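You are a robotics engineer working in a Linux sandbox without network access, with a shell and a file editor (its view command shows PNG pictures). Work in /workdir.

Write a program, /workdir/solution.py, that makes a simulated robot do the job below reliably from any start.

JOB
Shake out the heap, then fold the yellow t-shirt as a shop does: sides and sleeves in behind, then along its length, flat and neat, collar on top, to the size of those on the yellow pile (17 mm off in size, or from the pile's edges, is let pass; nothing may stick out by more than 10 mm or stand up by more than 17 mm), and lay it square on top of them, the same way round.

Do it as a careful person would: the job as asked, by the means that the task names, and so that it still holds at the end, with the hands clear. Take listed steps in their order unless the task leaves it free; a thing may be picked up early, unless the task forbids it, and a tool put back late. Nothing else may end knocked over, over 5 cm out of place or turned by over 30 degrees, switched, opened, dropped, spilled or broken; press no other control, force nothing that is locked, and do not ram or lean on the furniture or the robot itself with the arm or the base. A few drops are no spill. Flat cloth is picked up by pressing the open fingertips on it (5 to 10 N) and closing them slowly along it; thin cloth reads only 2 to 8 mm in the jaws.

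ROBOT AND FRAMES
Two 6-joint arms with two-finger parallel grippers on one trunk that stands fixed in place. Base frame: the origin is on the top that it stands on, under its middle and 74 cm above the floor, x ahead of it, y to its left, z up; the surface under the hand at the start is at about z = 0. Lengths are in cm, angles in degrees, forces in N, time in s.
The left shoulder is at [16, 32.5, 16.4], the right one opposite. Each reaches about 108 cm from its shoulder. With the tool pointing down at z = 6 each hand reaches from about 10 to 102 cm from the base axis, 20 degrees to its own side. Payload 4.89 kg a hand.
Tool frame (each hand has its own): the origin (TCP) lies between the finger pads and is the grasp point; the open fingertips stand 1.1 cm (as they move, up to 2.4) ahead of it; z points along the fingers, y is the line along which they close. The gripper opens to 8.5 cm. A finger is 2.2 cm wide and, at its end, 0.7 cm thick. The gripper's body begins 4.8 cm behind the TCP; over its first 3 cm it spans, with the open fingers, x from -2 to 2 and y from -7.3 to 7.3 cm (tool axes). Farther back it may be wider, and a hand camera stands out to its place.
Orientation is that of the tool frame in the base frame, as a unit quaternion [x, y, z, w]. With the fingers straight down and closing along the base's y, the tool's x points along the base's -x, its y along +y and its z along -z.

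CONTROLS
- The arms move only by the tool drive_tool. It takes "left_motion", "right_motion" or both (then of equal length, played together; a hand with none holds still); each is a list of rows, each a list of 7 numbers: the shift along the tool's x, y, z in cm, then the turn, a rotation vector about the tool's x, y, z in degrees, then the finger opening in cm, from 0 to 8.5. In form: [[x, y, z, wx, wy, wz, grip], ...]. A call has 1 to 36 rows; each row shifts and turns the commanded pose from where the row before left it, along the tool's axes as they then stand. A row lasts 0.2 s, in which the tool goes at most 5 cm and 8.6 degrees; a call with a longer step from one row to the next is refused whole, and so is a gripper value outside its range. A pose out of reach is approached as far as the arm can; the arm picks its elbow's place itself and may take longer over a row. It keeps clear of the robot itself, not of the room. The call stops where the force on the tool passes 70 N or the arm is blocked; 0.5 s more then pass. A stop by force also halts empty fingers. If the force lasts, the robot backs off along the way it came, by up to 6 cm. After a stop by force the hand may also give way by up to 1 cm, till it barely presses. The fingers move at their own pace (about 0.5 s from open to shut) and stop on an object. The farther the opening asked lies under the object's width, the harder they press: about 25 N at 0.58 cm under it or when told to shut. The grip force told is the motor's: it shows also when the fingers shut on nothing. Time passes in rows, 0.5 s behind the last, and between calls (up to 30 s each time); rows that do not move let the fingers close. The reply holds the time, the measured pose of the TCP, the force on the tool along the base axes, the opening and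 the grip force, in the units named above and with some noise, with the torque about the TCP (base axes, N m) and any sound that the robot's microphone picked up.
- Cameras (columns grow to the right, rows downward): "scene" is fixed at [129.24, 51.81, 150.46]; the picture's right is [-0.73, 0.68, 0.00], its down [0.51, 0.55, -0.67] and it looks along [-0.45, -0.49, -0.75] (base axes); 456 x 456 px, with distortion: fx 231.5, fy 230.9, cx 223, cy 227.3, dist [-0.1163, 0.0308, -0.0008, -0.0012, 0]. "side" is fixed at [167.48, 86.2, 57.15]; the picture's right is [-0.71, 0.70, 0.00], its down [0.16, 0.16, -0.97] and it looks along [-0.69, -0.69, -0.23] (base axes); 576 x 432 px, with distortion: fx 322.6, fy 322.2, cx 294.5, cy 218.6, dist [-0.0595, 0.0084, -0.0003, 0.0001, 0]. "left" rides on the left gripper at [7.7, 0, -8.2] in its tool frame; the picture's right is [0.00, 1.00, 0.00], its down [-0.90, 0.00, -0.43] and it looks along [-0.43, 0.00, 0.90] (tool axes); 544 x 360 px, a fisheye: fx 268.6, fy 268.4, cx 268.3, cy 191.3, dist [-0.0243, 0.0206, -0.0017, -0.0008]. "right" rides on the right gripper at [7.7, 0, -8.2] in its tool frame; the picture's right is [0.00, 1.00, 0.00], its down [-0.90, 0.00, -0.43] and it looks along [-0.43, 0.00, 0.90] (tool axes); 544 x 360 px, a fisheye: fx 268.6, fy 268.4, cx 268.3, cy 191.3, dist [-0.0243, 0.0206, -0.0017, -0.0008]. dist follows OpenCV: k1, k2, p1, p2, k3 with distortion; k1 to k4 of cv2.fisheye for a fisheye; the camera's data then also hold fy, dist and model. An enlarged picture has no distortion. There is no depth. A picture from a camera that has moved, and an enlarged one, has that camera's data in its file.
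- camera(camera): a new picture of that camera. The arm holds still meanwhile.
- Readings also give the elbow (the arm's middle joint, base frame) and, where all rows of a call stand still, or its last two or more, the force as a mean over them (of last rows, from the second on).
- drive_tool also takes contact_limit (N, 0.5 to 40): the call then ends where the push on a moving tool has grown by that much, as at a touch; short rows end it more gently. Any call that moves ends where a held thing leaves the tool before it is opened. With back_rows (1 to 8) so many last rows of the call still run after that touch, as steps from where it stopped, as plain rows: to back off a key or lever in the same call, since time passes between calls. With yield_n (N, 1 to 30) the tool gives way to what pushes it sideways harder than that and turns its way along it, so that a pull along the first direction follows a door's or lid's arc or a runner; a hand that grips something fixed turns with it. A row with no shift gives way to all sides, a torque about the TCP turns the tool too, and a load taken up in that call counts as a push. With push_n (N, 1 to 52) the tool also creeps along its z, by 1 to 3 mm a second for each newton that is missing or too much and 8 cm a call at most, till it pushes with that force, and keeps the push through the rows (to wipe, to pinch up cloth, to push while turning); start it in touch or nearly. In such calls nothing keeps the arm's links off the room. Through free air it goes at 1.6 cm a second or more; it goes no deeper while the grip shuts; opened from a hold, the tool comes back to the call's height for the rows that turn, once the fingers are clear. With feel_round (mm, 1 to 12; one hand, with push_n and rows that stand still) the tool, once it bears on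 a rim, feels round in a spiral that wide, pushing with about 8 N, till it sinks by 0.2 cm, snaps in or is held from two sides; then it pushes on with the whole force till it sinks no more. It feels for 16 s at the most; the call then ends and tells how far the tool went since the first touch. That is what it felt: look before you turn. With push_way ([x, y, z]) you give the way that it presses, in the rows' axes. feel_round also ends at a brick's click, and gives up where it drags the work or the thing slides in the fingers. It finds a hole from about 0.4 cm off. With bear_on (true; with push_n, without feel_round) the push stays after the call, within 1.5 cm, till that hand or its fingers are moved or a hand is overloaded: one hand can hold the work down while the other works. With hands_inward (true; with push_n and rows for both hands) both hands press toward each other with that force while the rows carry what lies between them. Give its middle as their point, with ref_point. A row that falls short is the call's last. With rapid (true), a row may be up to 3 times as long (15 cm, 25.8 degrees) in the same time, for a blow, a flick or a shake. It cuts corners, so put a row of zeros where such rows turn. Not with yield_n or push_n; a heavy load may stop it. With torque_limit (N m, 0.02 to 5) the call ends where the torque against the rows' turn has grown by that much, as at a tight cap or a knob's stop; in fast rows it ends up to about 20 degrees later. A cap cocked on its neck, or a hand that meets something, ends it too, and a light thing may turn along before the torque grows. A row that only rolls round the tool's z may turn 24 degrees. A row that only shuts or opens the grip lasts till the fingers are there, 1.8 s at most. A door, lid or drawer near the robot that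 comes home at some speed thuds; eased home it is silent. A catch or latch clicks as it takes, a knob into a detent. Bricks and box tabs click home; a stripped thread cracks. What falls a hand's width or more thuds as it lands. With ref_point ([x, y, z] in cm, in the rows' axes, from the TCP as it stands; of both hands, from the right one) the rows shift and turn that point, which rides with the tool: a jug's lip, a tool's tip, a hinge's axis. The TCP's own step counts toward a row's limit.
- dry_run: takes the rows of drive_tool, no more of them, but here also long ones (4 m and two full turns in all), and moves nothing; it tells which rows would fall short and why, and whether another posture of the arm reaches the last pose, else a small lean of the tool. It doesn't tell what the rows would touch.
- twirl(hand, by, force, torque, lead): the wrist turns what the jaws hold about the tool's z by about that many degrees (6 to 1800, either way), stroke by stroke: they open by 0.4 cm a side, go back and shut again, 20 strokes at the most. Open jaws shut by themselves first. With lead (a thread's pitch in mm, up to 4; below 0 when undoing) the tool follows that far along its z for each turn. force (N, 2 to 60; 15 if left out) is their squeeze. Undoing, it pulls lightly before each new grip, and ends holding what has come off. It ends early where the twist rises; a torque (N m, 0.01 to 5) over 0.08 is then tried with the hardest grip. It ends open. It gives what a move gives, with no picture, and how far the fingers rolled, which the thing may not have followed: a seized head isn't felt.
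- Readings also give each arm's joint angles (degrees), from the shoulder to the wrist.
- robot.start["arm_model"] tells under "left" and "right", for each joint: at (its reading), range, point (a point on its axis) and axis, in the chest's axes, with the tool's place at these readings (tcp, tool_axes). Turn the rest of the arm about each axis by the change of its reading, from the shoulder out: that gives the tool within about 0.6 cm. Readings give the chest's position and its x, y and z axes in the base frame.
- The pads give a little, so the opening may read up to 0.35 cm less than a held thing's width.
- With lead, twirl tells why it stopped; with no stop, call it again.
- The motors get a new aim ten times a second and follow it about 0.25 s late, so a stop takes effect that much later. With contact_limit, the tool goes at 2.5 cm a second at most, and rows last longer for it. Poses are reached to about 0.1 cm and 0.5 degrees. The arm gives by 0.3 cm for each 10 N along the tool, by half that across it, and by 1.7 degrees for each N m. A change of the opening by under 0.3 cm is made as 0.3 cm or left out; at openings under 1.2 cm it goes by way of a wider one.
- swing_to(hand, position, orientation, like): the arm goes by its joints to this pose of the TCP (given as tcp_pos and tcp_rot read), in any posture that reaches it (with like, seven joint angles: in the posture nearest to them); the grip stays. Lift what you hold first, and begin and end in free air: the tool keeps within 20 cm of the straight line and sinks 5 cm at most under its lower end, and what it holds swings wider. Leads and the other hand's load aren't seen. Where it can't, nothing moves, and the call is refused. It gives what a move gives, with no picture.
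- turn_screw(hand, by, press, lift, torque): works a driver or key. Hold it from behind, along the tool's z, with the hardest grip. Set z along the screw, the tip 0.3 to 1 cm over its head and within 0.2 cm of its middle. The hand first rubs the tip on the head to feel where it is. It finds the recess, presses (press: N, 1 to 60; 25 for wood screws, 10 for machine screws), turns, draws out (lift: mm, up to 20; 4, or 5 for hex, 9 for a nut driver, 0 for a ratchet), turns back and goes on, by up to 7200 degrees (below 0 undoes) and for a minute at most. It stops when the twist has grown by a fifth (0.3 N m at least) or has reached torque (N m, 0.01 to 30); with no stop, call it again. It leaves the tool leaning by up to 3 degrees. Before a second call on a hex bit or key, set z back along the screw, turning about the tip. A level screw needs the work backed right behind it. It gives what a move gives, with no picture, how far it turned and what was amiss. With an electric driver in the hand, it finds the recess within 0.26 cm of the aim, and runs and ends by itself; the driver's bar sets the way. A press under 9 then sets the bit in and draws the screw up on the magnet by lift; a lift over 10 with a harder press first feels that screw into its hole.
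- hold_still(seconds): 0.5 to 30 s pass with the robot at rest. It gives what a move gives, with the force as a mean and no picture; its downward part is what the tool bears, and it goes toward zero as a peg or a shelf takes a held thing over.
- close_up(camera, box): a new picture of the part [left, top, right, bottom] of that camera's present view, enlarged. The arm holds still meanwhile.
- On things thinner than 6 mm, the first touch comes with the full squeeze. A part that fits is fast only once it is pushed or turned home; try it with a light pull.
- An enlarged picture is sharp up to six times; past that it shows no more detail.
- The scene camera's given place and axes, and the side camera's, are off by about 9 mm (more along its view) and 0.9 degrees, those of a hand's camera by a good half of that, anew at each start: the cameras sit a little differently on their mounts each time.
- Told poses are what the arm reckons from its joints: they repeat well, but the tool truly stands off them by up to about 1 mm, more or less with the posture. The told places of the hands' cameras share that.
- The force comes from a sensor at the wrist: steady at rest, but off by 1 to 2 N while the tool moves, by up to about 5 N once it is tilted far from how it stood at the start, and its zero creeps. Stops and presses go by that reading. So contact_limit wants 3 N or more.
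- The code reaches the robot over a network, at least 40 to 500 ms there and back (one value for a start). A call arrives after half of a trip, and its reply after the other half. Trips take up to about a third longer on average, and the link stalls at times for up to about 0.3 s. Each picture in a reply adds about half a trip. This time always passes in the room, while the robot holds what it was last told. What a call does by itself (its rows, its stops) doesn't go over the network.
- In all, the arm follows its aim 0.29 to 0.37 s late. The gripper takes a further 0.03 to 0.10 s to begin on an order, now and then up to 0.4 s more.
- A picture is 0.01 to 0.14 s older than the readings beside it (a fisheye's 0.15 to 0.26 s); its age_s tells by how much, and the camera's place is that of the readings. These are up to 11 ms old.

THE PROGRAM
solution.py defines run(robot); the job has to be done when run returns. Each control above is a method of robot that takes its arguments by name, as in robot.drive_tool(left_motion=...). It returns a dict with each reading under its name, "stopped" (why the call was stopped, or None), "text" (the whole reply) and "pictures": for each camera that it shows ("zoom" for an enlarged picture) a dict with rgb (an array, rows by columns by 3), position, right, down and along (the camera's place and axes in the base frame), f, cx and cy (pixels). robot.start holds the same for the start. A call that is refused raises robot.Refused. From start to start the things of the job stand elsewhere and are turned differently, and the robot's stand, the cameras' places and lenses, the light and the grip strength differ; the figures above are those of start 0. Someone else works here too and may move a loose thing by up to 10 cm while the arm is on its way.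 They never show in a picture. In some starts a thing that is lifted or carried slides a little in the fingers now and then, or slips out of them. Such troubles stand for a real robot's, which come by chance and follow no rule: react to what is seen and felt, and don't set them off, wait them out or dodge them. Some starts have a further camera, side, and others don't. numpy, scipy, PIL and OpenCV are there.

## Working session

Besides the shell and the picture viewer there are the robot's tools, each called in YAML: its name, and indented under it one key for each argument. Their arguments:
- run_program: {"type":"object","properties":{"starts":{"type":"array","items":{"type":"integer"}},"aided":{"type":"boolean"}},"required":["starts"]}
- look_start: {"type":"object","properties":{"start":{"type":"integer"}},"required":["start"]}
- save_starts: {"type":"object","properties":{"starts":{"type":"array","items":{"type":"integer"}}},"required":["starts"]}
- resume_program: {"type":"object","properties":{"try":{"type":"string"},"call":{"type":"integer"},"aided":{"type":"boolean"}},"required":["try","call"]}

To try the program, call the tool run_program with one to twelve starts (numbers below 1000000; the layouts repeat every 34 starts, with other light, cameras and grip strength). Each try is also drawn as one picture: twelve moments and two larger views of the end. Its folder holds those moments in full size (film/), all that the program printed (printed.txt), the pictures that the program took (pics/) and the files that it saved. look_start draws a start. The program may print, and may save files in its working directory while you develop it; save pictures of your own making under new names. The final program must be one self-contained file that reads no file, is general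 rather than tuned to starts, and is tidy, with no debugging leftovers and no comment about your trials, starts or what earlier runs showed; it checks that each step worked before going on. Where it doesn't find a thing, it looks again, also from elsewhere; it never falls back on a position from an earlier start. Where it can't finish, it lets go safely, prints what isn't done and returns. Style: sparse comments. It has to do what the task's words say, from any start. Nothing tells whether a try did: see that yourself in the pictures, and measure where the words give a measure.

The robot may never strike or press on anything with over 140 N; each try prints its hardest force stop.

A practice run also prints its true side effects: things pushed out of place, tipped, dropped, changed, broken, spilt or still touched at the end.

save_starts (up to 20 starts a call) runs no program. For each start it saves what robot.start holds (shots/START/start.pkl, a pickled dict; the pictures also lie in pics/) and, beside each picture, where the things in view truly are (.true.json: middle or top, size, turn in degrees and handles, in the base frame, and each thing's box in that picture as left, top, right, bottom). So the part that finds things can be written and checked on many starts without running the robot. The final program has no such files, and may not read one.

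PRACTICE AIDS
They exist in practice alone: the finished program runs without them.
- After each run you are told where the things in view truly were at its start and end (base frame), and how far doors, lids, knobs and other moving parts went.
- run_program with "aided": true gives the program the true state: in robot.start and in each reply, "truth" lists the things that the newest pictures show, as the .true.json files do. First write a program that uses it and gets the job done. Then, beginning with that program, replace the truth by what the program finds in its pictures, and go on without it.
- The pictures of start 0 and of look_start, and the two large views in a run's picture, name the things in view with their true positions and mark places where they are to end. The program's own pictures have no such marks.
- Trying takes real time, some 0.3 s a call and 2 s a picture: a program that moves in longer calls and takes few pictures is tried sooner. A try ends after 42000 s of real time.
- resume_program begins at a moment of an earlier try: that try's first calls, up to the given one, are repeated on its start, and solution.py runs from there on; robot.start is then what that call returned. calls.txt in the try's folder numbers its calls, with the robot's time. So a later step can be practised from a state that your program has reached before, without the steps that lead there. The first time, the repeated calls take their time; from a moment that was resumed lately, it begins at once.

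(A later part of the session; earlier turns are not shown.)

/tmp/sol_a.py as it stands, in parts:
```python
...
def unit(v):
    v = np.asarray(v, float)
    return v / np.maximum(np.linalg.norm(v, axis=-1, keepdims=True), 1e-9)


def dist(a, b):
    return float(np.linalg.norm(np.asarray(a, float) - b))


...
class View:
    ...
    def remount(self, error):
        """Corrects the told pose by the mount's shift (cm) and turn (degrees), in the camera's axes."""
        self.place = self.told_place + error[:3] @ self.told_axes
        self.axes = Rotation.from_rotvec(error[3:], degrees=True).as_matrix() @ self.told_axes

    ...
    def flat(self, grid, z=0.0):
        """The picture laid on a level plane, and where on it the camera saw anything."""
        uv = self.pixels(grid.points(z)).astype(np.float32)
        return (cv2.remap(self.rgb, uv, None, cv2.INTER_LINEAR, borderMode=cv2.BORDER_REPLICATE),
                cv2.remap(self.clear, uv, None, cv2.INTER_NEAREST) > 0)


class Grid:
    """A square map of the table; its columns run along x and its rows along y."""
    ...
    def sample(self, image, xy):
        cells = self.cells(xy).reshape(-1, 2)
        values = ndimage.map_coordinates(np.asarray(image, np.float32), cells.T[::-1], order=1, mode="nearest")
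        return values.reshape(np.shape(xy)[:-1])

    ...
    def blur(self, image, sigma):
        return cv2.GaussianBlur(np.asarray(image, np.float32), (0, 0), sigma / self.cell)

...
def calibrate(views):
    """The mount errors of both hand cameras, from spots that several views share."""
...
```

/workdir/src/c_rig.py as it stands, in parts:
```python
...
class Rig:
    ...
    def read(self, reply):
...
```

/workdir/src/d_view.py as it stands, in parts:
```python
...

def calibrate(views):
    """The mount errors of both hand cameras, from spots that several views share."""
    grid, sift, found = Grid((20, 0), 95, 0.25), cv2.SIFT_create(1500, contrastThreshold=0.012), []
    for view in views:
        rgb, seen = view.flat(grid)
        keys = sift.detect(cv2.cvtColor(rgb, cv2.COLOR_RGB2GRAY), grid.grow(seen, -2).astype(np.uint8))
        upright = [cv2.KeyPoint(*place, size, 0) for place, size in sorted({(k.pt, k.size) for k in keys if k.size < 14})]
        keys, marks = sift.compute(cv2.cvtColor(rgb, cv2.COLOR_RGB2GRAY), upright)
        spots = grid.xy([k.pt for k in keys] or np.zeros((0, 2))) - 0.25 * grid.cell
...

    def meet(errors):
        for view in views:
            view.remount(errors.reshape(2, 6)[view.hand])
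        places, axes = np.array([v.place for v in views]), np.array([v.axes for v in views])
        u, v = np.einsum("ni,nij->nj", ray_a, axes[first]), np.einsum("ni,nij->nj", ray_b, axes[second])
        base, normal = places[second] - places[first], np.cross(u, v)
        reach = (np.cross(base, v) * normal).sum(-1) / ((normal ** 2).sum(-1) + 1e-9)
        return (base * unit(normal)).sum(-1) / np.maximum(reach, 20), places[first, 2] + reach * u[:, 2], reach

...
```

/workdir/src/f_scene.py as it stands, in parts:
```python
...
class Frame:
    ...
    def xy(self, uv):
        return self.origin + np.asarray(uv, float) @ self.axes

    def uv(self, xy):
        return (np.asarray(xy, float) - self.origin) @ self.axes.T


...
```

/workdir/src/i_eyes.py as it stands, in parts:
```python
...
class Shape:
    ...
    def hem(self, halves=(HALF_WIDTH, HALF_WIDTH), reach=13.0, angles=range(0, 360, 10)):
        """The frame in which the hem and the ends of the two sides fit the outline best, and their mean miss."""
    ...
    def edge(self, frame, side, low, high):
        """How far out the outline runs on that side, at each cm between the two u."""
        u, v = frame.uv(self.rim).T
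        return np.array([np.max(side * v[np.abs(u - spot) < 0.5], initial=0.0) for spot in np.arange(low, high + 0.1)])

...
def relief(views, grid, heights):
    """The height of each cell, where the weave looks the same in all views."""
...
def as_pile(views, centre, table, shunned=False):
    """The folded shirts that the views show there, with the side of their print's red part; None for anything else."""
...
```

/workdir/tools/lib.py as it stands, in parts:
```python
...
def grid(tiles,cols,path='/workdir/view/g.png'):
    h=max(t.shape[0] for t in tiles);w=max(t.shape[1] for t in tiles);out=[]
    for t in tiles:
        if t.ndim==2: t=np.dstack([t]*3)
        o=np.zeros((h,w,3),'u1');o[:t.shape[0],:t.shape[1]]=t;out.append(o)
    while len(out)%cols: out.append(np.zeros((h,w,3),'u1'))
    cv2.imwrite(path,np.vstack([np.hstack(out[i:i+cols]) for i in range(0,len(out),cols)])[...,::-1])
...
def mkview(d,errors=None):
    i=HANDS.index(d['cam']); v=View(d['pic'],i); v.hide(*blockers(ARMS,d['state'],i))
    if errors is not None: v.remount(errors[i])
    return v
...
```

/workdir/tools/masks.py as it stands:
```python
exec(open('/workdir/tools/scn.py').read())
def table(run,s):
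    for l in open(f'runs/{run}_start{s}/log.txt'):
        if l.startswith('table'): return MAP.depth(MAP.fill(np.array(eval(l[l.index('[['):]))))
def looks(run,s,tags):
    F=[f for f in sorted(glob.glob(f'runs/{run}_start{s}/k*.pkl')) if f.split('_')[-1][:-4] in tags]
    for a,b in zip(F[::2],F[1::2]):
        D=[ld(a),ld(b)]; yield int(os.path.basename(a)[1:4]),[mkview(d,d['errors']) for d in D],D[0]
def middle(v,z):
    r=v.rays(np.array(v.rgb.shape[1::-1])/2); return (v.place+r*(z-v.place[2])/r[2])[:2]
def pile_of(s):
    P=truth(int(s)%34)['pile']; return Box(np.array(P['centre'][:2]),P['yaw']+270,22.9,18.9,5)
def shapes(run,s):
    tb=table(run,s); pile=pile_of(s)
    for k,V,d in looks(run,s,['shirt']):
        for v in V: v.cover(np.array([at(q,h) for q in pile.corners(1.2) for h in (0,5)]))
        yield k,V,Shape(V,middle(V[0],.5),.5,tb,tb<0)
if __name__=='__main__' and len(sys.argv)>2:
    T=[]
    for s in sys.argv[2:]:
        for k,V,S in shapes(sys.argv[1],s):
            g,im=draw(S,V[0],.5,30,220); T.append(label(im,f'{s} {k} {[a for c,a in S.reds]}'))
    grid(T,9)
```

View /workdir/view/g.png

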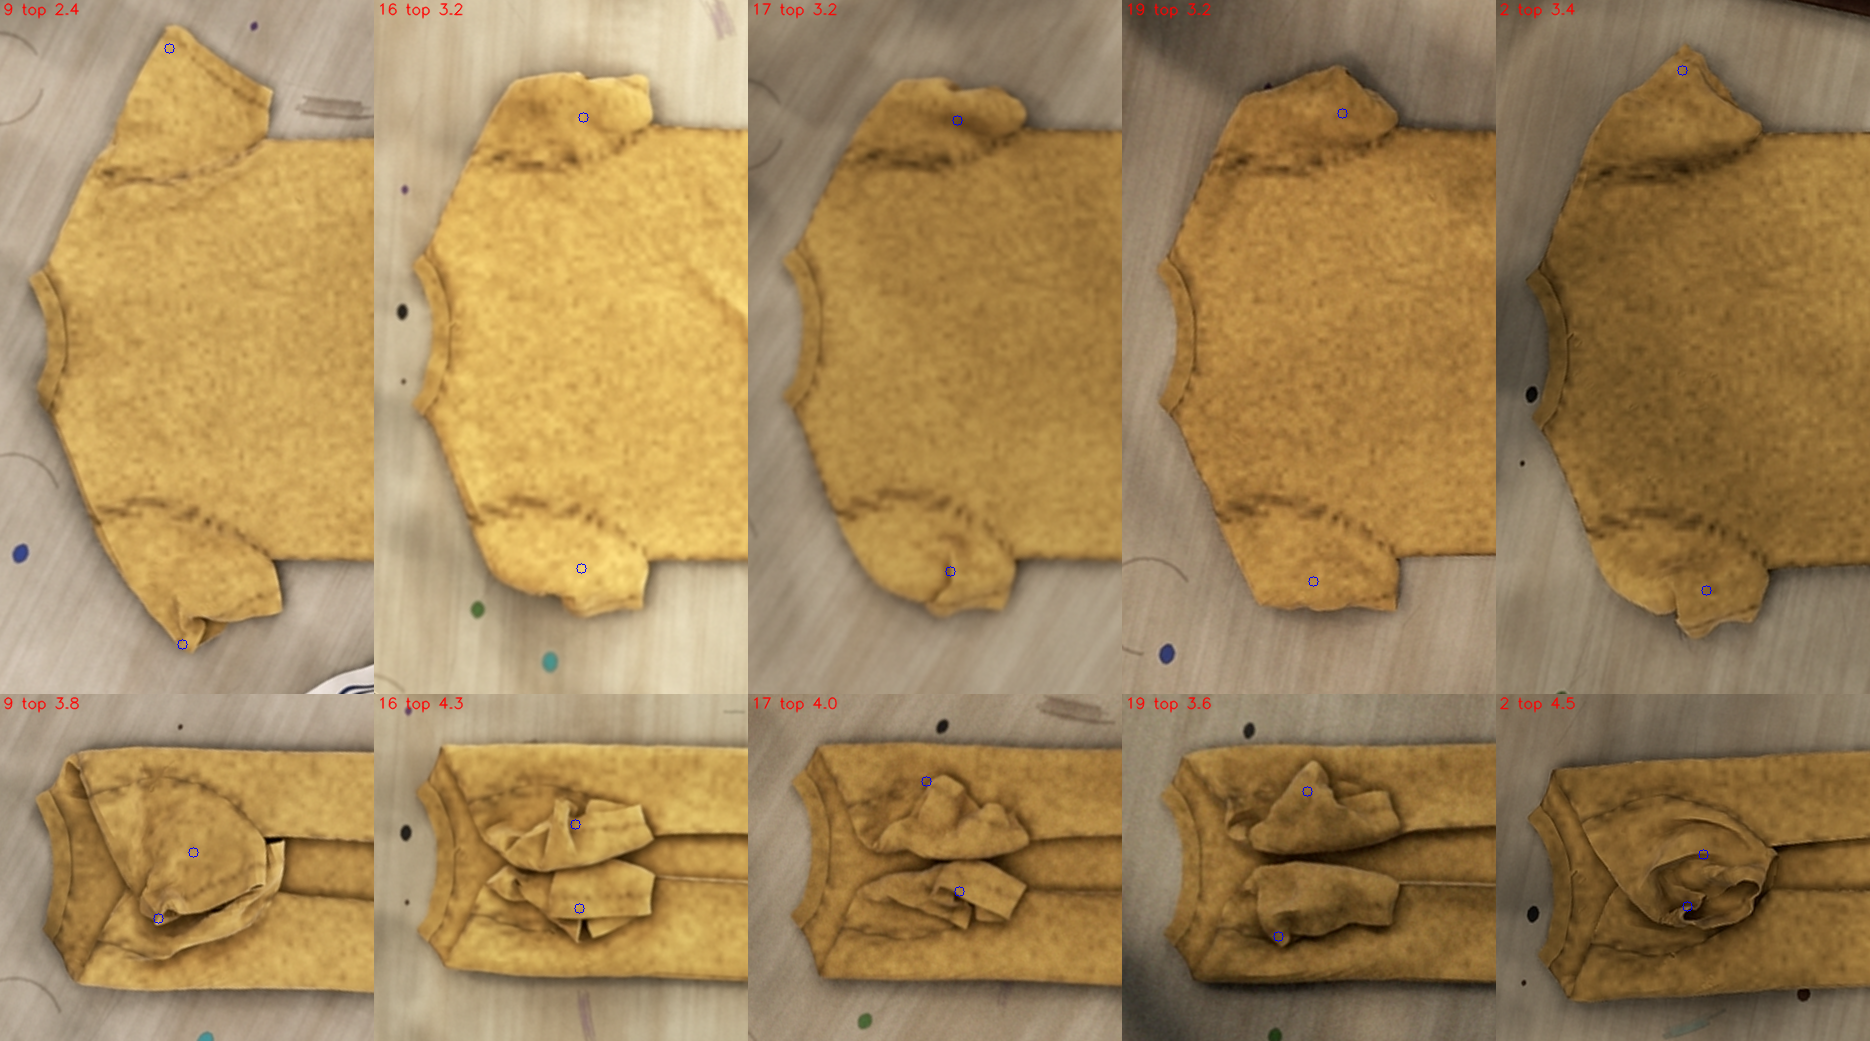

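```bash
cd /workdir; mkdir -p old/src013; cp src/* old/src013/; cat tools/scn.py; cat tools/sim.py; cat > /tmp/p.py <<'E'
import sys; sys.argv=sys.argv[:1]
exec(open('/workdir/tools/masks.py').read())
T=[]
for s in (6,3,29,21,2,19):
  P=pile_of(s)
  for k,V,d in list(looks('013',s,['pile'])):
    c=middle(V[0],5)
    g=Grid(c,6,.1); hs=np.arange(.5,14,.25)
    def weave(view,z,a,b):
        image=cv2.cvtColor(view.flat(g,z)[0],cv2.COLOR_RGB2GRAY); image=g.blur(image,a)-g.blur(image,b)
        return image/np.sqrt(g.blur(image**2,.6)+2)
    H=relief(V,g,hs)
    out=[]
    for a,b in ((.08,.5),(.2,.8)):
        C=np.array([np.mean(weave(V[0],z,a,b)*weave(V[1],z,a,b)) for z in hs]); out.append((hs[C.argmax()],C.max().round(2)))
    print(s,k,c.round(1),P.centre,'med',np.median(H).round(2),np.median(abs(H-np.median(H))).round(2),out,[v.hand for v in V],d['errors'].round(2).tolist() if s==6 else '')
    if s==6: T+=[v.flat(Grid(c,15,.1),4.4)[0] for v in V]
grid(T,6)
E
python /tmp/p.py; grep calib runs/013_start*/log.txt
```

```text
exec(open('/workdir/tools/lib.py').read())
TB=ld('/tmp/TB.pkl');TH=ld('/tmp/TH.pkl')
def truth(s):
    T={}
    for f in glob.glob(f'/workdir/shots/{s}/pics/*.true.json'):
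        for t in json.load(open(f))['things']:
            if t['name']=='yellow t-shirt': T['shirt']=t
            if t['name']=='folded yellow t-shirt' and t['centre'][2]>3: T['pile']=t
    return T
def scene_of(s):
    T=truth(s); st=ld(f'/workdir/shots/{s}/start.pkl')
    class R: start=st
    rig=Rig(R); c=np.array(T['shirt']['centre'][:2])
    k=min(SURVEYS,key=lambda k:dist(truth(k)['shirt']['centre'][:2],c))
    sc=Scene(rig,MAP.fill(TB[k]),TH[k][1]); p=T['pile']
    sc.set_pile(Box(np.array(p["centre"][:2]),p["yaw"]+270,22.9,18.9,5.0))
    return rig,sc,T
def show(pl,rig):
    if pl.states is None: return 'none'
    L=pl.states[...,4:6]; n=np.linalg.norm(L,axis=-1)
    return 'cost %.1f tw %s pinch %s max %s end %s room %.1f'%(pl.cost,pl.twists,L[1].round().tolist(),n.max(0).round(),L[-4].round().tolist(),rig.room(densify(pl.states)).min())
def parts(arm,st):
    rot=rotations(st); j,l,r=arm.solve(st[:3],rot)
    own=segment_gaps(l[:3],l[5:])-LINK_RADII[:3,None]-LINK_RADII[5:]
    hand=segment_gaps(l[4:5],l[8:])-LINK_RADII[4]-LINK_RADII[8:]
    mast=segment_gaps(MAST,l[2:])-MAST_RADII[:,None]-LINK_RADII[2:]
    a=np.unravel_index(own.argmin(),own.shape); m=np.unravel_index(mast.argmin(),mast.shape)
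    return 'r%.1f j%s own%d-%d %.1f hand %.1f mast%d-%d %.1f'%(r,j.round().astype(int),a[0],a[1]+5,own.min(),hand.min(),m[0],m[1]+2,mast.min()),l
def explain(rig,pl):
    for st,g in zip(pl.states,pl.stages):
        a,b=parts(rig.arms[0],st[0]),parts(rig.arms[1],st[1]); G=segment_gaps(a[1],b[1])-LINK_RADII[:,None]-LINK_RADII
        print(g,st[0,:6].round().astype(int),a[0],'|',st[1,:6].round().astype(int),b[0],'| gap %.1f'%G.min(),[int(x) for x in np.unravel_index(G.argmin(),G.shape)])
"""kinematic fake with a crude renderer"""
import pickle,sys,os,json,glob,time,traceback
G={}; exec(compile(open('/workdir/solution.py').read(),'/workdir/solution.py','exec'),G); globals().update({k:v for k,v in G.items() if not k.startswith('__')})
G['keep']=lambda *a:None
VERB=os.environ.get('V','1')
G['log']=lambda *a:print(*a) if VERB!='0' else None
G['say']=(lambda *a:None) if VERB!='2' else G['say']
ld=lambda f:pickle.load(open(f,'rb'))
TB=ld('/tmp/TB.pkl');TH=ld('/tmp/TH.pkl')
rng=np.random.default_rng(1)
NO=cv2.GaussianBlur(rng.normal(0,1,(1024,1024)).astype('f4'),(0,0),1.5); NO/=NO.std()
BIG=cv2.GaussianBlur(rng.normal(0,1,(1024,1024)).astype('f4'),(0,0),9); BIG/=BIG.std()
def tex(T,xy,cell=0.12): return cv2.remap(T,((xy/cell)%1023).astype('f4'),None,cv2.INTER_LINEAR)
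def truth(s):
    T={}
    for f in glob.glob(f'/workdir/shots/{s}/pics/*.true.json'):
        for t in json.load(open(f))['things']:
            if t['name']=='yellow t-shirt': T['shirt']=t
            if t['name']=='folded yellow t-shirt' and t['centre'][2]>3: T['pile']=t
    return T
SURVEYS=[0,1,2,9,12,15,17,18,20,27,28,32]
UG=Grid((20,0),40,0.1)
class Fake:
    Refused=RuntimeError
    def __init__(s,i):
        s.start=ld(f'/workdir/shots/{i}/start.pkl'); s.cur=dict(s.start); T=truth(i); s.arms={h:Arm(s.start,h) for h in HANDS}
        c=np.array(T['shirt']['centre'][:2]); k=min(SURVEYS,key=lambda k:dist(truth(k)['shirt']['centre'][:2],c))
        s.table=MAP.fill(TB[k]); s.others=np.any([s.table&False]+list(TH[k][1]),0)
        s.pile=Frame(np.array(T['pile']['centre'][:2]),T['pile']['yaw']+270)
        oc=np.array(T['shirt']['own_corners'])[2:,:2]; m=oc.mean(0); s.frame=Frame(m,bearing(oc[0]-oc[1])); d=dist(*oc)/2+1
        s.poly=np.array([(d,0),(4,7),(-4,7),(-d,0),(-4,-7),(4,-7)]); s.kind='heap'; s.face=(-1)**i; s.print=None
        s.P={h:np.array(s.start[h+'_tcp_pos'],float) for h in HANDS}; s.R={h:Rotation.from_quat(s.start[h+'_tcp_rot']).as_matrix() for h in HANDS}
        s.g={h:8.5 for h in HANDS}; s.held={h:False for h in HANDS}; s.trail=[]; s.awake=0; s.minroom=99
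    def tips(s): return np.array([s.P[h]+2.4*s.R[h][:,2] for h in HANDS])
    def drive_tool(s,**kw):
        s.cur=dict(s.cur,stopped=None,text=''); n=max(len(kw.get(h+'_motion',[])) for h in HANDS); assert 0<n<=36
        for k in range(n):
            was=any(s.held.values())
            for h in HANDS:
                if h+'_motion' not in kw: continue
                r=kw[h+'_motion'][k]; m=3 if kw.get('rapid') else 1
                assert np.linalg.norm(r[:3])<=5*m and np.linalg.norm(r[3:6])<=8.6*m and 0<=r[6]<=8.5,r
                s.P[h]=s.P[h]+s.R[h]@np.array(r[:3]); s.R[h]=s.R[h]@Rotation.from_rotvec(r[3:6],degrees=True).as_matrix()
                if r[6]==0 and s.g[h]>0: s.held[h]=s.tips()[HANDS.index(h),2]<2; s.pinched=s.tips()[:,:2]; s.trail=[]
                if r[6]>0: s.held[h]=False
                s.g[h]=r[6]
            sol=[s.arms[h].solve(s.P[h],s.R[h]) for h in HANDS]; s.minroom=min(s.minroom,sol[0][2],sol[1][2],arms_gap(sol[0][1],sol[1][1]))
            if was: s.trail.append(s.tips()[:,:2]); s.awake+=.2
            if was and not any(s.held.values()): s.released()
            if kw.get('contact_limit')==4:
                span={'heap':43,'rect':29.5,'flat':29.5}.get(s.kind,30); t=s.tips(); over=dist(*t)-span
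                if over>0:
                    for h,sg in zip(HANDS,(-1,1)): s.P[h]=s.P[h]+sg*over/2*unit(t[0]-t[1])
                    s.cur['stopped']='touch'; break
        for h in HANDS:
            R=s.R[h]; low=s.P[h][2]+2.38*R[2,2]-1.1*abs(R[2,0]); F=max(0,0.3-low)*33; j=s.arms[h].solve(s.P[h],R)[0]
            s.cur.update({h+'_tcp_pos':np.round(s.P[h]+[0,0,.03*F],2).tolist(),h+'_tcp_rot':list(Rotation.from_matrix(R).as_quat()),h+'_width':0.3 if s.held[h] else s.g[h],h+'_joint angles':[j[0],j[1],0,*j[2:]],h+'_wrist_force':[0,0,round(F,1)]})
        s.cur['clock']+=n*.2+.7
        return s.cur
    def released(s):
        L,R=s.trail[-1]; mid=(L+R)/2; way=unit(perp(L-R)); way*=np.sign(way@(mid-np.mean(s.trail[-6],0)))
        if s.kind=='heap':
            s.frame=Frame(mid+10*way,bearing(-way)); s.kind='rect'; H=[(11,0),(11,22.5),(14,21),(19,16),(44,16)]
            s.poly=np.array(H+[(u,-v) for u,v in H[::-1]]); s.print=(13,19,-s.face)
        elif s.kind in('rect','flat') and (s.frame.uv(s.pinched)[:,0]>30).all():
            sg=np.sign(s.frame.uv(s.pinched[0])[1]); s.frame=Frame(mid-41.7*way,bearing(way)); s.face*=sg*np.sign(s.frame.uv(L)[1])
            s.poly=OUTLINE.copy(); s.kind='flat'; s.print=(11,20,1) if s.face<0 else None
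        elif s.kind in('flat','fold1'):
            a,b=s.frame.uv(s.pinched),s.frame.uv(s.trail[-1]); sg=np.sign(a[0,1]); cr=(sg*(a[:,1]+b[:,1])/2-1.25+.55).mean()
            m=UG.fill(s.poly)&(sg*UG.points()[...,1]<cr); s.poly=UG.outline(m)[::3]; s.kind={'flat':'fold1','fold1':'fold2'}[s.kind]
        elif s.kind=='fold2' and s.frame.uv(s.pinched)[0,0]>35: s.poly=UG.outline(UG.fill(s.poly)&(UG.points()[...,0]<22.5))[::3]; s.kind='fold3'
        elif s.kind in('fold2','fold3'): s.kind='done'; s.poly=s.poly*0; print('   placed at',s.pile.uv(s.trail[-1]).round(1).tolist())
        else: print('   ?? unexpected release',s.kind)
        print('   FAKE ->',s.kind,s.frame.origin.round(1),round(s.frame.angle,1),'face',s.face)
    def hold_still(s,seconds): s.cur=dict(s.cur); s.cur['clock']+=seconds; return s.cur
    def render(s,pic,shape):
        v=View(dict(pic,rgb=np.zeros((*shape,3),'u1'))); rays=v.rays(np.stack(np.meshgrid(np.arange(shape[1]),np.arange(shape[0])),-1))
        hit=lambda z:(v.place+rays*((z-v.place[2])/np.minimum(rays[...,2:],-1e-3)))[...,:2]
        xy=hit(0); im=np.array([90,80,70.])*(1+.1*tex(BIG,hit(-74),.5))[...,None]
        on=MAP.sample(s.table,xy)>.5; im[on]=(np.array([170,155,135.])*(1+.02*tex(NO,xy)+.035*tex(BIG,xy,.2))[...,None])[on]
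        on=MAP.sample(s.others,xy)>.5; im[on]=(np.array([150,160,170.])*(1+.3*np.sign(tex(NO,xy,.5)))[...,None])[on]
        def cloth(uv,on,pr):
            im[on]=(np.array([200,160,65.])*(1+.05*tex(NO,uv))[...,None])[on]
            if pr:
                p=on&(uv[...,0]>pr[0])&(uv[...,0]<pr[1])&(abs(uv[...,1])<6); chk=(1+.4*np.sign(np.sin(uv[...,0]*4)*np.sin(uv[...,1]*4)))[...,None]
                im[p]=(np.array([110,110,125.])*chk)[p]; p&=abs(uv[...,1]-1.6*pr[2])<1.2; im[p]=(np.array([170,90,70.])*chk)[p]
        if s.kind!='done':
            uv=s.frame.uv(hit(.4)); cloth(uv,UG.sample(UG.fill(s.poly),uv)>.5,s.print)
        if s.kind=='heap':
            for z in (2,4,6,8): uv=s.frame.uv(hit(z)); cloth(uv+z*7,np.linalg.norm(uv,axis=-1)<7.5-.6*z,None)
        for z in (1,2,3,4,5): uv=s.pile.uv(hit(z)); cloth(uv,(abs(uv)<[11.45,9.45]).all(-1),(1,8,1) if z==5 else None)
        return dict(pic,rgb=np.clip(im,0,255).astype('u1'))
    def pic(s,h):
        R=s.R[h]; return dict(s.start['pictures'][h],position=s.P[h]+R@[7.7,0,-8.2],right=R[:,1],down=R@[-.902,0,-.431],along=R@[-.431,0,.902])
    def camera(s,camera): return {'pictures':{camera:s.render(s.pic(camera),(360,544))}}
    def close_up(s,camera,box):
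        p=s.pic(camera); v=View(p); q=v.rays([box[:2],box[2:],(box[0],box[3]),(box[2],box[1])])@v.axes.T; q=q[:,:2]/q[:,2:]; lo,hi=q.min(0),q.max(0); f=540/(hi-lo).max()
        p=dict(p,f=f,fy=f,cx=-lo[0]*f,cy=-lo[1]*f,model=None); return {'pictures':{'zoom':s.render(p,tuple(((hi-lo)*f).astype(int)[::-1]))}}
if __name__=='__main__':
    os.makedirs('/tmp/fk',exist_ok=True); os.chdir('/tmp/fk')
    for i in sys.argv[1:]:
        print('== start',i); t=time.time(); f=Fake(int(i))
        try: G['run'](f)
        except Exception: traceback.print_exc()
        print('== end',i,f.kind,'clock %.0f awake %.0f minroom %.1f cpu %.0f'%(f.cur['clock'],f.awake,f.minroom,time.time()-t),flush=True)
6 9 [32.  41.4] [34.6 43.2] med 6.42 2.43 [(np.float64(5.75), np.float32(0.08)), (np.float64(5.25), np.float32(0.21))] [0, 0] [[0.05, -0.68, -0.73, 0.44, 0.18, -0.09], [-0.15, 0.62, -0.51, 0.26, -0.22, -0.46]]
6 11 [ 7.6 19.3] [34.6 43.2] med 8.64 2.04 [(np.float64(6.75), np.float32(0.09)), (np.float64(7.0), np.float32(0.15))] [0, 0] [[0.05, -0.68, -0.73, 0.44, 0.18, -0.09], [-0.15, 0.62, -0.51, 0.26, -0.22, -0.46]]
6 21 [34.3 40.4] [34.6 43.2] med 5.28 0.14 [(np.float64(5.25), np.float32(0.52)), (np.float64(5.25), np.float32(0.64))] [0, 0] [[-0.02, -0.7, -0.78, 0.38, 0.09, -0.06], [-0.29, 0.83, -0.64, 0.18, -0.25, -0.34]]
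3 9 [31.6 42.3] [34.2 44.1] med 4.63 0.11 [(np.float64(4.5), np.float32(0.65)), (np.float64(4.5), np.float32(0.7))] [0, 0] 
3 24 [32.3 45.7] [34.2 44.1] med 4.33 0.1 [(np.float64(4.25), np.float32(0.7)), (np.float64(4.25), np.float32(0.73))] [0, 0] 
29 9 [ 41.9 -46. ] [ 43.1 -48. ] med 4.58 0.12 [(np.float64(4.5), np.float32(0.69)), (np.float64(4.5), np.float32(0.74))] [1, 1] 
29 24 [ 39.5 -47.8] [ 43.1 -48. ] med 4.83 0.11 [(np.float64(4.75), np.float32(0.73)), (np.float64(4.75), np.float32(0.78))] [1, 1] 
21 9 [ 41.2 -45. ] [ 42.7 -46.8] med 4.42 0.11 [(np.float64(4.5), np.float32(0.7)), (np.float64(4.5), np.float32(0.77))] [1, 1] 
2 9 [ 31.1 -46.8] [ 33.4 -47.1] med 4.66 0.1 [(np.float64(4.75), np.float32(0.72)), (np.float64(4.75), np.float32(0.76))] [1, 1] 
2 24 [ 34.1 -47.8] [ 33.4 -47.1] med 4.49 0.07 [(np.float64(4.5), np.float32(0.74)), (np.float64(4.5), np.float32(0.78))] [1, 1] 
19 9 [ 44.8 -44.7] [ 47.6 -46.6] med 4.46 0.09 [(np.float64(4.5), np.float32(0.75)), (np.float64(4.5), np.float32(0.81))] [1, 1] 
19 24 [ 48.7 -49.8] [ 47.6 -46.6] med 4.17 0.17 [(np.float64(4.25), np.float32(0.59)), (np.float64(4.0), np.float32(0.69))] [1, 1] 
runs/013_start11/log.txt:calibration 2867 1868 52 0.0008 [ 0.24 -0.17  0.6   0.19 -0.47 -0.41 -0.05 -0.36  0.39 -0.21  0.35  0.06]
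runs/013_start14/log.txt:calibration 3697 2535 78 0.0007 [ 0.53  0.13  0.31  0.19  0.48  0.13 -0.44  0.07  0.07  0.23  0.16 -0.35]
runs/013_start16/log.txt:calibration 3445 2480 74 0.0008 [-0.06 -0.22 -0.35  0.15 -0.3   0.31 -0.6  -0.19  0.33 -0.03 -0.45  0.09]
runs/013_start17/log.txt:calibration 3047 2292 91 0.0011 [-0.11  0.24 -0.16  0.06 -0.73  0.33  0.68 -0.26 -0.79  0.76  0.63 -0.58]
runs/013_start19/log.txt:calibration 3298 2262 53 0.0009 [ 0.21 -0.38 -0.71  0.46 -0.01 -0.09 -0.03 -0.34 -0.93  0.33  0.64 -0.51]
runs/013_start2/log.txt:calibration 3791 2492 64 0.0007 [-0.19 -0.03 -0.02 -0.02 -0.36 -0.28 -0.3  -0.09 -0.12  0.37  0.32  0.14]
runs/013_start21/log.txt:calibration 3205 2104 80 0.0008 [ 0.4   0.22 -0.6  -0.01 -0.28 -0.05  0.02  0.25  0.13 -0.14 -0.33  0.09]
runs/013_start29/log.txt:calibration 3131 2359 113 0.001 [ 0.05 -0.77  1.5   0.49 -0.4   1.01 -0.05  0.1  -0.09  0.02 -0.51 -0.26]
runs/013_start3/log.txt:calibration 2949 2538 83 0.0009 [-0.26 -0.47 -0.58  0.   -0.25 -0.27  0.38  0.23 -0.3  -0.41 -0.01  0.14]
runs/013_start6/log.txt:calibration 2420 1862 68 0.0013 [ 0.05 -0.68 -0.73  0.44  0.18 -0.09 -0.15  0.62 -0.51  0.26 -0.22 -0.46]
runs/013_start6/log.txt:calibration 2587 2027 41 0.0012 [-0.02 -0.7  -0.78  0.38  0.09 -0.06 -0.29  0.83 -0.64  0.18 -0.25 -0.34]
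runs/013_start7/log.txt:calibration 2656 2111 59 0.0008 [ 0.07  0.4  -1.25 -0.15 -0.25  0.52  0.2  -0.71  0.57 -0.33 -0.36 -0.24]
runs/013_start9/log.txt:calibration 3155 2168 87 0.0007 [ 0.61  0.24  0.08 -0.12  0.25 -0.35 -0.12 -0.37 -0.01  0.21  0.4  -0.  ]
```

View /workdir/view/g.png

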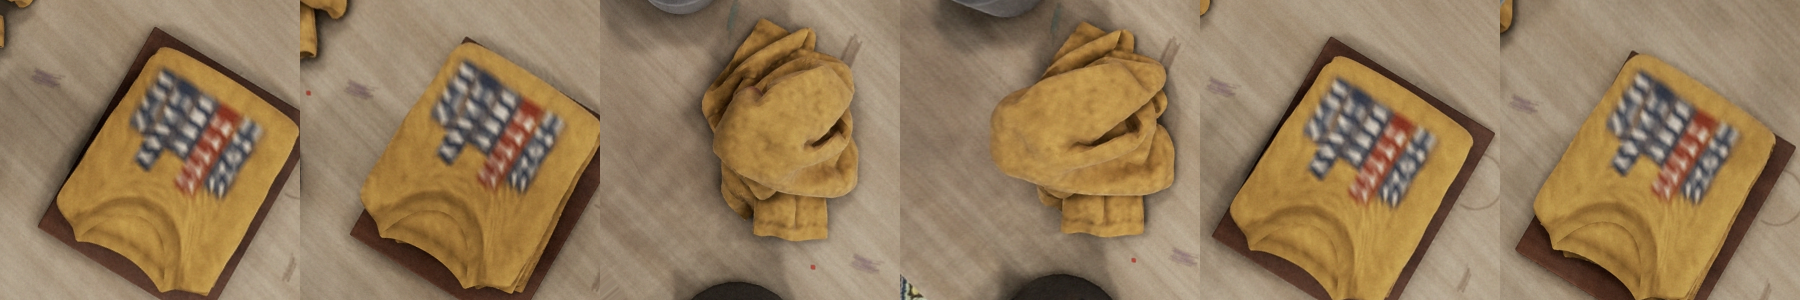

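```bash
cd /workdir; cat > /tmp/p.py <<'E'
import sys; sys.argv=sys.argv[:1]
exec(open('/workdir/tools/masks.py').read())
def log(*a):
    if a[0] in('calibration','pile'): print('    ',*a)
for s in (6,29,19,7,17):
  P=pile_of(s); tb=table('013',s); print(s,P.centre,P.angle%360)
  F=sorted(glob.glob(f'runs/013_start{s}/k*.pkl'))
  S=[mkview(ld(f)) for f in F[:8]]; A=[mkview(ld(f)) for f in F[8:10]]; B=[mkview(ld(f)) for f in F[10:12]]
  L=[V for k,V,d in looks('013',s,['pile']) if dist(middle(V[0],5),P.centre)<8]
  for V in (S,S+A,S+A+B):
    t=time.time(); e=calibrate(V)
    for W in L:
        for v in W: v.remount(e[v.hand])
        as_pile(W,P.centre,tb)
E
python /tmp/p.py
```

```text
6 [34.6 43.2] 301.0
     calibration 2420 1862 68 0.0013 [ 0.05 -0.68 -0.73  0.44  0.18 -0.09 -0.15  0.62 -0.51  0.26 -0.22 -0.46]
     pile [34.51 43.59] [301.99  22.1   18.17   6.03   2.76]
     calibration 3174 2352 78 0.0015 [ 0.02 -0.77 -0.79  0.45  0.16 -0.05 -0.1   0.58 -0.52  0.28 -0.21 -0.4 ]
     pile [34.45 43.46] [301.94  22.16  18.4    5.84   2.73]
     calibration 3495 2504 128 0.0017 [-0.02 -0.87 -0.8   0.47  0.13  0.05 -0.15  0.53 -0.51  0.3  -0.24 -0.38]
     pile [34.43 43.37] [302.13  22.24  18.51   5.69   2.79]
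29 [ 43.1 -48. ] 200.0
     calibration 3131 2359 113 0.001 [ 0.05 -0.77  1.5   0.49 -0.4   1.01 -0.05  0.1  -0.09  0.02 -0.51 -0.26]
     pile [ 43.11 -48.02] [200.91  22.64  18.68   5.17   2.82]
     pile [ 42.98 -48.04] [201.17  22.49  18.71   5.38   2.82]
     calibration 3677 2813 122 0.001 [ 0.07 -0.73  1.4   0.49 -0.38  0.97 -0.11  0.06 -0.2   0.05 -0.54 -0.24]
     pile [ 43.04 -47.97] [200.88  22.74  18.79   5.09   2.86]
     pile [ 42.95 -48.08] [201.2   22.56  18.75   5.37   2.85]
     calibration 4150 3057 169 0.0011 [ 0.04 -0.75  1.35  0.5  -0.39  0.98 -0.11  0.07 -0.2   0.04 -0.54 -0.27]
     pile [ 43.05 -47.98] [200.91  22.74  18.79   5.1    2.82]
     pile [ 42.95 -48.09] [201.22  22.58  18.78   5.37   2.81]
19 [ 47.6 -46.6] 153.0
     calibration 3298 2262 53 0.0009 [ 0.21 -0.38 -0.71  0.46 -0.01 -0.09 -0.03 -0.34 -0.93  0.33  0.64 -0.51]
     pile [ 47.33 -46.63] [153.32  22.65  18.5    5.04   2.71]
     pile [ 47.22 -46.39] [152.98  22.8   18.86   4.76   2.77]
     calibration 4094 2852 106 0.001 [ 0.2  -0.4  -0.85  0.47 -0.02 -0.04 -0.1  -0.39 -0.95  0.38  0.55 -0.41]
     pile [ 47.29 -46.61] [153.43  22.7   18.59   5.02   2.74]
     pile [ 47.21 -46.39] [153.21  22.88  18.86   4.74   2.83]
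     calibration 4540 3107 141 0.001 [ 0.18 -0.42 -0.87  0.48 -0.03 -0.03 -0.1  -0.39 -0.96  0.38  0.56 -0.42]
     pile [ 47.29 -46.61] [153.5   22.7   18.59   5.02   2.75]
     pile [ 47.21 -46.39] [153.23  22.89  18.86   4.74   2.82]
7 [41.6 36.9] 303.0
     calibration 2656 2111 59 0.0008 [ 0.07  0.4  -1.25 -0.15 -0.25  0.52  0.2  -0.71  0.57 -0.33 -0.36 -0.24]
     pile [41.56 36.82] [303.78  22.81  18.95   4.8    2.78]
     pile [41.85 36.48] [303.87  22.81  18.84   4.72   2.83]
     calibration 3605 2855 91 0.001 [-0.04  0.34 -1.56 -0.13 -0.33  0.6   0.2  -0.71  0.41 -0.31 -0.38 -0.18]
     pile [41.61 36.72] [303.88  22.92  19.01   4.83   2.85]
     pile [41.75 36.59] [303.88  23.03  19.01   4.69   2.88]
     calibration 4075 2989 135 0.0011 [-0.04  0.25 -1.4  -0.1  -0.31  0.59  0.21 -0.83  0.52 -0.28 -0.37 -0.2 ]
     pile [41.62 36.66] [303.73  22.8   18.95   4.84   2.82]
     pile [41.74 36.63] [303.88  22.95  18.95   4.69   2.83]
17 [ 44.5 -43.7] 196.0
     calibration 3048 2293 91 0.0011 [-0.11  0.24 -0.16  0.06 -0.73  0.33  0.68 -0.26 -0.79  0.76  0.63 -0.58]
     pile [ 44.42 -43.82] [197.09  22.86  18.86   4.83   2.88]
     pile [ 44.37 -43.76] [197.03  22.85  19.1    4.87   2.84]
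     calibration 3850 3005 133 0.0011 [-0.1   0.3  -0.22  0.04 -0.72  0.33  0.65 -0.26 -0.77  0.77  0.59 -0.51]
     pile [ 44.44 -43.82] [197.15  22.84  18.8    4.85   2.88]
     pile [ 44.39 -43.75] [197.09  22.83  18.99   4.87   2.87]
     calibration 4105 3033 173 0.0011 [-0.11  0.33 -0.25  0.03 -0.72  0.32  0.65 -0.25 -0.77  0.77  0.6  -0.54]
     pile [ 44.42 -43.84] [197.1   22.88  18.8    4.86   2.88]
     pile [ 44.39 -43.74] [197.07  22.82  19.04   4.87   2.87]
```

```bash
cd /workdir; head -42 runs/013_start6/calls.txt | tr '\n' ';'; echo; head -24 runs/013_start19/calls.txt | tr '\n' ';'; cat > /tmp/p.py <<'E'
import sys; sys.argv=sys.argv[:1]
exec(open('/workdir/tools/masks.py').read())
import inspect
src=open('/workdir/src/d_view.py').read(); src=src[src.index('def calibrate'):]; src=src[:src.index('    def meet')]+'    return first,second,ray_a,ray_b\n'; exec(src.replace('calibrate','matches'))
for s in (6,29,19):
  F=sorted(glob.glob(f'runs/013_start{s}/k*.pkl'))[:12]; D=[ld(f) for f in F]; V=[mkview(d) for d in D]
  print(s,[(d['pic'].get('age_s')) for d in D],D[0]['pic']['f'],D[1]['pic']['f'])
  first,second,ra,rb=matches(V); hand=np.array([v.hand for v in V])
  def meet(e,mode):
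    for k,v in enumerate(V): v.remount(e[:12].reshape(2,6)[v.hand]+(e[12:].reshape(-1,6)[k] if mode=='view' else 0))
    def fix(r,h):
        if mode!='lens': return r
        th=np.arccos(r[:,2]); p=e[12:].reshape(2,-1)[h]; t2=th*(1+p[:,0]*.01+p[:,1]*.01*th**2); return np.c_[r[:,:2]*(np.sin(t2)/np.sin(th))[:,None],np.cos(t2)]
    places, axes = np.array([v.place for v in V]), np.array([v.axes for v in V])
    u, v = np.einsum("ni,nij->nj", fix(ra,hand[first]), axes[first]), np.einsum("ni,nij->nj", fix(rb,hand[second]), axes[second])
    base, normal = places[second] - places[first], np.cross(u, v)
    reach = (np.cross(base, v) * normal).sum(-1) / ((normal ** 2).sum(-1) + 1e-9)
    return (base * unit(normal)).sum(-1) / np.maximum(reach, 20), places[first, 2] + reach * u[:, 2], reach
  for mode,n in (('plain',0),('lens',4),('view',72)):
    e=np.zeros(12+n)
    for gate,level in ((.035,0),(.012,1.2),(.006,.5)):
        miss,h,reach=meet(e,mode); good=(abs(miss)<gate)&(reach>25)&(h>-90); on=good&(abs(h)<level)
        def res(e):
            miss,h,_=meet(e,mode); return np.r_[miss[good]/.002,h[on]/.3,e[:12]/.6,e[12:]/(1 if mode=='lens' else .1)]
        e=least_squares(res,e,loss='soft_l1',max_nfev=12).x
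    miss,h,_=meet(e,mode); p=good&(first>=8)&(first<10)&(h>3)&(h<7)
    print('  ',mode,np.median(abs(miss[good])).round(4),e[:12].round(2),e[12:].round(2) if n<5 else '','floor',np.median(h[good&(h<-60)]).round(1),'pile',np.median(h[p]).round(2))
    if n>5: print(e[12:].reshape(-1,6).round(2))
E
python /tmp/p.py
```

```text
1 2.3 s drive_tool;2 2.3 s camera;3 2.4 s camera;4 5.2 s drive_tool;5 5.2 s camera;6 5.3 s camera;7 8.7 s drive_tool;8 8.7 s camera;9 8.8 s camera;10 11.9 s drive_tool;11 12.0 s camera;12 12.1 s camera;13 17.2 s drive_tool;14 17.3 s close_up;15 20.4 s drive_tool;16 20.4 s close_up;17 24.4 s drive_tool;18 24.5 s close_up;19 27.6 s drive_tool;20 27.7 s close_up;21 31.5 s drive_tool;22 31.6 s camera;23 31.6 s camera;24 34.4 s drive_tool;25 34.4 s camera;26 34.5 s camera;27 37.8 s drive_tool;28 37.9 s camera;29 38.0 s camera;30 41.1 s drive_tool;31 41.1 s camera;32 41.2 s camera;33 47.9 s drive_tool;34 48.0 s close_up;35 51.3 s drive_tool;36 51.3 s close_up;37 84.5 s drive_tool;38 84.6 s close_up;39 89.1 s drive_tool;40 89.1 s close_up;41 106.9 s drive_tool;42 109.8 s drive_tool;
1 2.2 s drive_tool;2 2.3 s camera;3 2.5 s camera;4 5.4 s drive_tool;5 5.5 s camera;6 5.7 s camera;7 9.2 s drive_tool;8 9.3 s camera;9 9.5 s camera;10 12.9 s drive_tool;11 13.0 s camera;12 13.2 s camera;13 19.8 s drive_tool;14 19.9 s close_up;15 22.8 s drive_tool;16 22.9 s close_up;17 56.6 s drive_tool;18 56.7 s close_up;19 58.9 s drive_tool;20 59.0 s close_up;21 74.1 s drive_tool;22 78.0 s drive_tool;23 79.0 s drive_tool;24 80.7 s drive_tool;6 [0.228, 0.178, 0.215, 0.188, 0.214, 0.164, 0.212, 0.186, 0.226, 0.21, 0.234, 0.212] 268.6 268.6
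   plain 0.0015 [-0.03 -0.83 -0.77  0.46  0.11  0.03 -0.18  0.58 -0.48  0.28 -0.25 -0.36] [] floor -73.2 pile 4.95
   lens 0.0015 [-0.04 -0.81 -0.97  0.42  0.1   0.04 -0.17  0.56 -0.74  0.25 -0.24 -0.36] [-0.29  0.03 -0.22 -0.12] floor -73.7 pile 4.94
   view 0.0008 [ 0.01 -0.75 -0.72  0.25  0.15  0.11 -0.12  0.51 -0.38  0.2  -0.23 -0.31]  floor -74.7 pile 4.46
[[ 0.15 -0.03 -0.06  0.14 -0.13 -0.11]
 [-0.01  0.02 -0.05  0.09 -0.11 -0.06]
 [ 0.04  0.02  0.    0.    0.01  0.33]
 [ 0.04 -0.06  0.09 -0.25  0.06 -0.07]
 [ 0.02  0.02  0.01  0.19 -0.05 -0.17]
 [-0.13  0.09 -0.03  0.06  0.02  0.02]
 [ 0.05  0.07  0.02 -0.13 -0.02 -0.08]
 [ 0.05 -0.02  0.   -0.02 -0.    0.17]
 [-0.28 -0.09  0.08 -0.03  0.28  0.39]
 [-0.05  0.05  0.02  0.01  0.09  0.01]
 [ 0.03  0.   -0.21 -0.   -0.04 -0.05]
 [-0.08 -0.06  0.01 -0.1   0.01  0.09]]
29 [0.21, 0.236, 0.224, 0.25, 0.208, 0.257, 0.225, 0.251, 0.245, 0.23, 0.234, 0.239] 268.6 268.6
   plain 0.0011 [ 0.04 -0.76  1.36  0.5  -0.4   1.   -0.11  0.08 -0.24  0.05 -0.54 -0.24] [] floor -73.0 pile 4.5
   lens 0.0011 [ 0.02 -0.77  1.1   0.5  -0.41  1.01 -0.11  0.05 -0.56  0.08 -0.54 -0.24] [-0.52  0.37 -0.71  0.6 ] floor -73.0 pile 4.47
   view 0.0007 [ 0.03 -0.6   1.32  0.28 -0.31  0.97 -0.03  0.22 -0.19 -0.15 -0.38 -0.31]  floor -74.1 pile 4.28
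[[ 0.01 -0.03 -0.02  0.12  0.15  0.07]
 [ 0.   -0.   -0.06  0.07 -0.03  0.01]
 [ 0.05  0.06  0.02 -0.    0.01  0.02]
 [ 0.01  0.01  0.11 -0.08 -0.13  0.12]
 [-0.09 -0.08  0.07  0.01 -0.05  0.03]
 [-0.02  0.05  0.01 -0.01 -0.03 -0.05]
 [ 0.02  0.03 -0.05 -0.11 -0.08 -0.19]
 [ 0.1   0.   -0.06  0.05  0.01  0.02]
 [-0.07  0.01  0.06 -0.02  0.04  0.05]
 [ 0.    0.01  0.01 -0.02 -0.   -0.04]
 [-0.01 -0.04 -0.01 -0.04  0.05 -0.05]
 [ 0.   -0.03 -0.05  0.04  0.04 -0.03]]
19 [0.189, 0.164, 0.192, 0.154, 0.182, 0.178, 0.202, 0.155, 0.165, 0.181, 0.184, 0.176] 268.6 268.6
   plain 0.001 [ 0.19 -0.42 -0.81  0.47 -0.02 -0.04 -0.09 -0.37 -0.96  0.37  0.57 -0.41] [] floor -72.4 pile 4.37
   lens 0.001 [ 0.14 -0.4  -1.7   0.46 -0.05 -0.01 -0.05 -0.44 -1.37  0.41  0.61 -0.39] [-1.2   0.71 -1.01  0.85] floor -72.9 pile 4.33
   view 0.0007 [ 0.15 -0.35 -0.88  0.26  0.04  0.06  0.04 -0.18 -0.84  0.16  0.72 -0.41]  floor -74.1 pile 4.26
[[-0.02 -0.06  0.02  0.15  0.17  0.04]
 [-0.03 -0.08 -0.04  0.1   0.02  0.  ]
 [ 0.01  0.01 -0.09 -0.01  0.01  0.04]
 [-0.05 -0.04  0.07 -0.08 -0.04  0.04]
 [ 0.02  0.02  0.09  0.03 -0.02 -0.  ]
 [ 0.    0.05  0.    0.09 -0.09  0.01]
 [-0.01  0.01 -0.04 -0.23 -0.11 -0.09]
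 [ 0.05 -0.04 -0.14  0.05  0.    0.  ]
 [ 0.35  0.09  0.11 -0.27  0.6   0.11]
 [-0.01 -0.02  0.15 -0.04  0.04 -0.12]
 [-0.02  0.01 -0.08  0.04  0.01 -0.03]
 [-0.04  0.04 -0.06 -0.02 -0.06 -0.02]]
```

```bash
cd /workdir; cat > /tmp/p.py <<'E'
import sys; sys.argv=sys.argv[:1]
exec(open('/workdir/tools/masks.py').read())
for s in (2,9,11,16,17,19,14,29,7,3):
  for k,V,S in shapes('013',s):
    if k!=15: continue
    F,m=S.hem(reach=10); F,m=S.hem(reach=21,angles=[F.angle]); u,v=F.uv(S.rim).T
    d=[[S.grid.sample(S.depth,F.xy((a,b*sd))) for a,b in ((2.7,9.5),(5,14),(6.5,16.5),(10,18),(16,18),(22,15.7))] for sd in (1,-1)]
    c=v[u<3]; iu,iv=F.uv(S.inner).T
    print(s,round(S.area),'miss %.2f top %.1f collar %.1f'%(m,u.min(),(c.max()+c.min())/2),np.round(d,1).tolist(),'sleeve areas',[round(((sd*iv>15.7)&(iu<22)).sum()*.28) for sd in (1,-1)], 'widths',(S.edge(F,1,22,42)+S.edge(F,-1,22,42))[::5].round(1))
    break
E
python /tmp/p.py 2>&1 | sed 's/0000[0-9]*//g;s/9999[0-9]*/9/g'
```

```text
2 1414 miss 0.24 top 0.5 collar -0.6 [[-0.4, 0.1, 0.4, 1.39, 2.0, 0.69], [0.0, 0.3, 0.4, 1.79, 0.1, 0.3]] sleeve areas [52, 48] widths [32.4 32.2 32.  32.1 32. ]
9 1414 miss 0.12 top 0.5 collar -0.6 [[-0.8, -0.2, -0.3, 1.5, 2.29, 0.2], [-0.4, -0.3, -0.4, 2.2, 2.09, -0.2]] sleeve areas [60, 63] widths [31.4 31.6 31.7 31.5 31.7]
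11 1379 miss 0.24 top 1.1 collar -1.4 [[-1.29, -0.2, 0.4, 0.0, 0.3, 0.3], [-0.1, 0.0, 0.2, 2.29, 1.1, 0.8]] sleeve areas [31, 51] widths [32.2 32.  31.8 31.6 31.8]
16 1389 miss 0.25 top 1.1 collar -1.3 [[-1.1, -0.4, -0.2, 0.3, 1.2, 0.0], [-0.1, -0.1, 0.2, 2.09, 2.0, 0.8]] sleeve areas [36, 54] widths [32.1 32.1 31.9 31.9 31.9]
17 1380 miss 0.21 top 1.1 collar -0.7 [[-0.69, -0.1, -0.1, 0.69, 1.29, 0.1], [-0.2, -0.1, 0.2, 1.79, 1.29, 0.5]] sleeve areas [37, 46] widths [32.  32.  32.  32.  32.3]
19 1363 miss 0.23 top 0.9 collar -1.1 [[-1.1, -0.69, -0.6, 1.5, 1.39, -0.1], [-0.3, -0.1, 0.2, 1.2, 1.1, 0.6]] sleeve areas [41, 46] widths [31.9 31.5 31.3 31.1 30.3]
14 1308 miss 0.31 top 0.2 collar -1.1 [[-1.1, -1.0, -1.0, 1.89, 1.79, -0.8], [-0.3, -2.79, -4.4, -2.7, -0.6, -0.2]] sleeve areas [54, 9] widths [30.2 30.4 30.6 30.4 30.6]
29 1353 miss 0.13 top 0.9 collar -1.5 [[-1.5, -0.69, -0.89, 0.2, 2.4, 0.1], [-0.5, -1.0, -2.2, -0.3, 0.8, -0.1]] sleeve areas [57, 32] widths [31.4 31.4 31.2 30.9 30.9]
7 1386 miss 0.06 top 0.5 collar -1.1 [[-0.8, -1.7, -2.2, 1.0, 0.89, 0.1], [0.2, -0.1, -0.1, 1.5, 2.79, -0.1]] sleeve areas [28, 69] widths [31.4 31.6 31.4 31.4 31.6]
3 1330 miss 0.30 top 0.3 collar -0.6 [[-0.89, -1.29, -1.2, 1.6, 2.2, 0.1], [-0.6, -2.09, -1.6, 1.0, -0.4, -1.1]] sleeve areas [57, 25] widths [30.2 30.7 30.7 30.4 30.1]
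```

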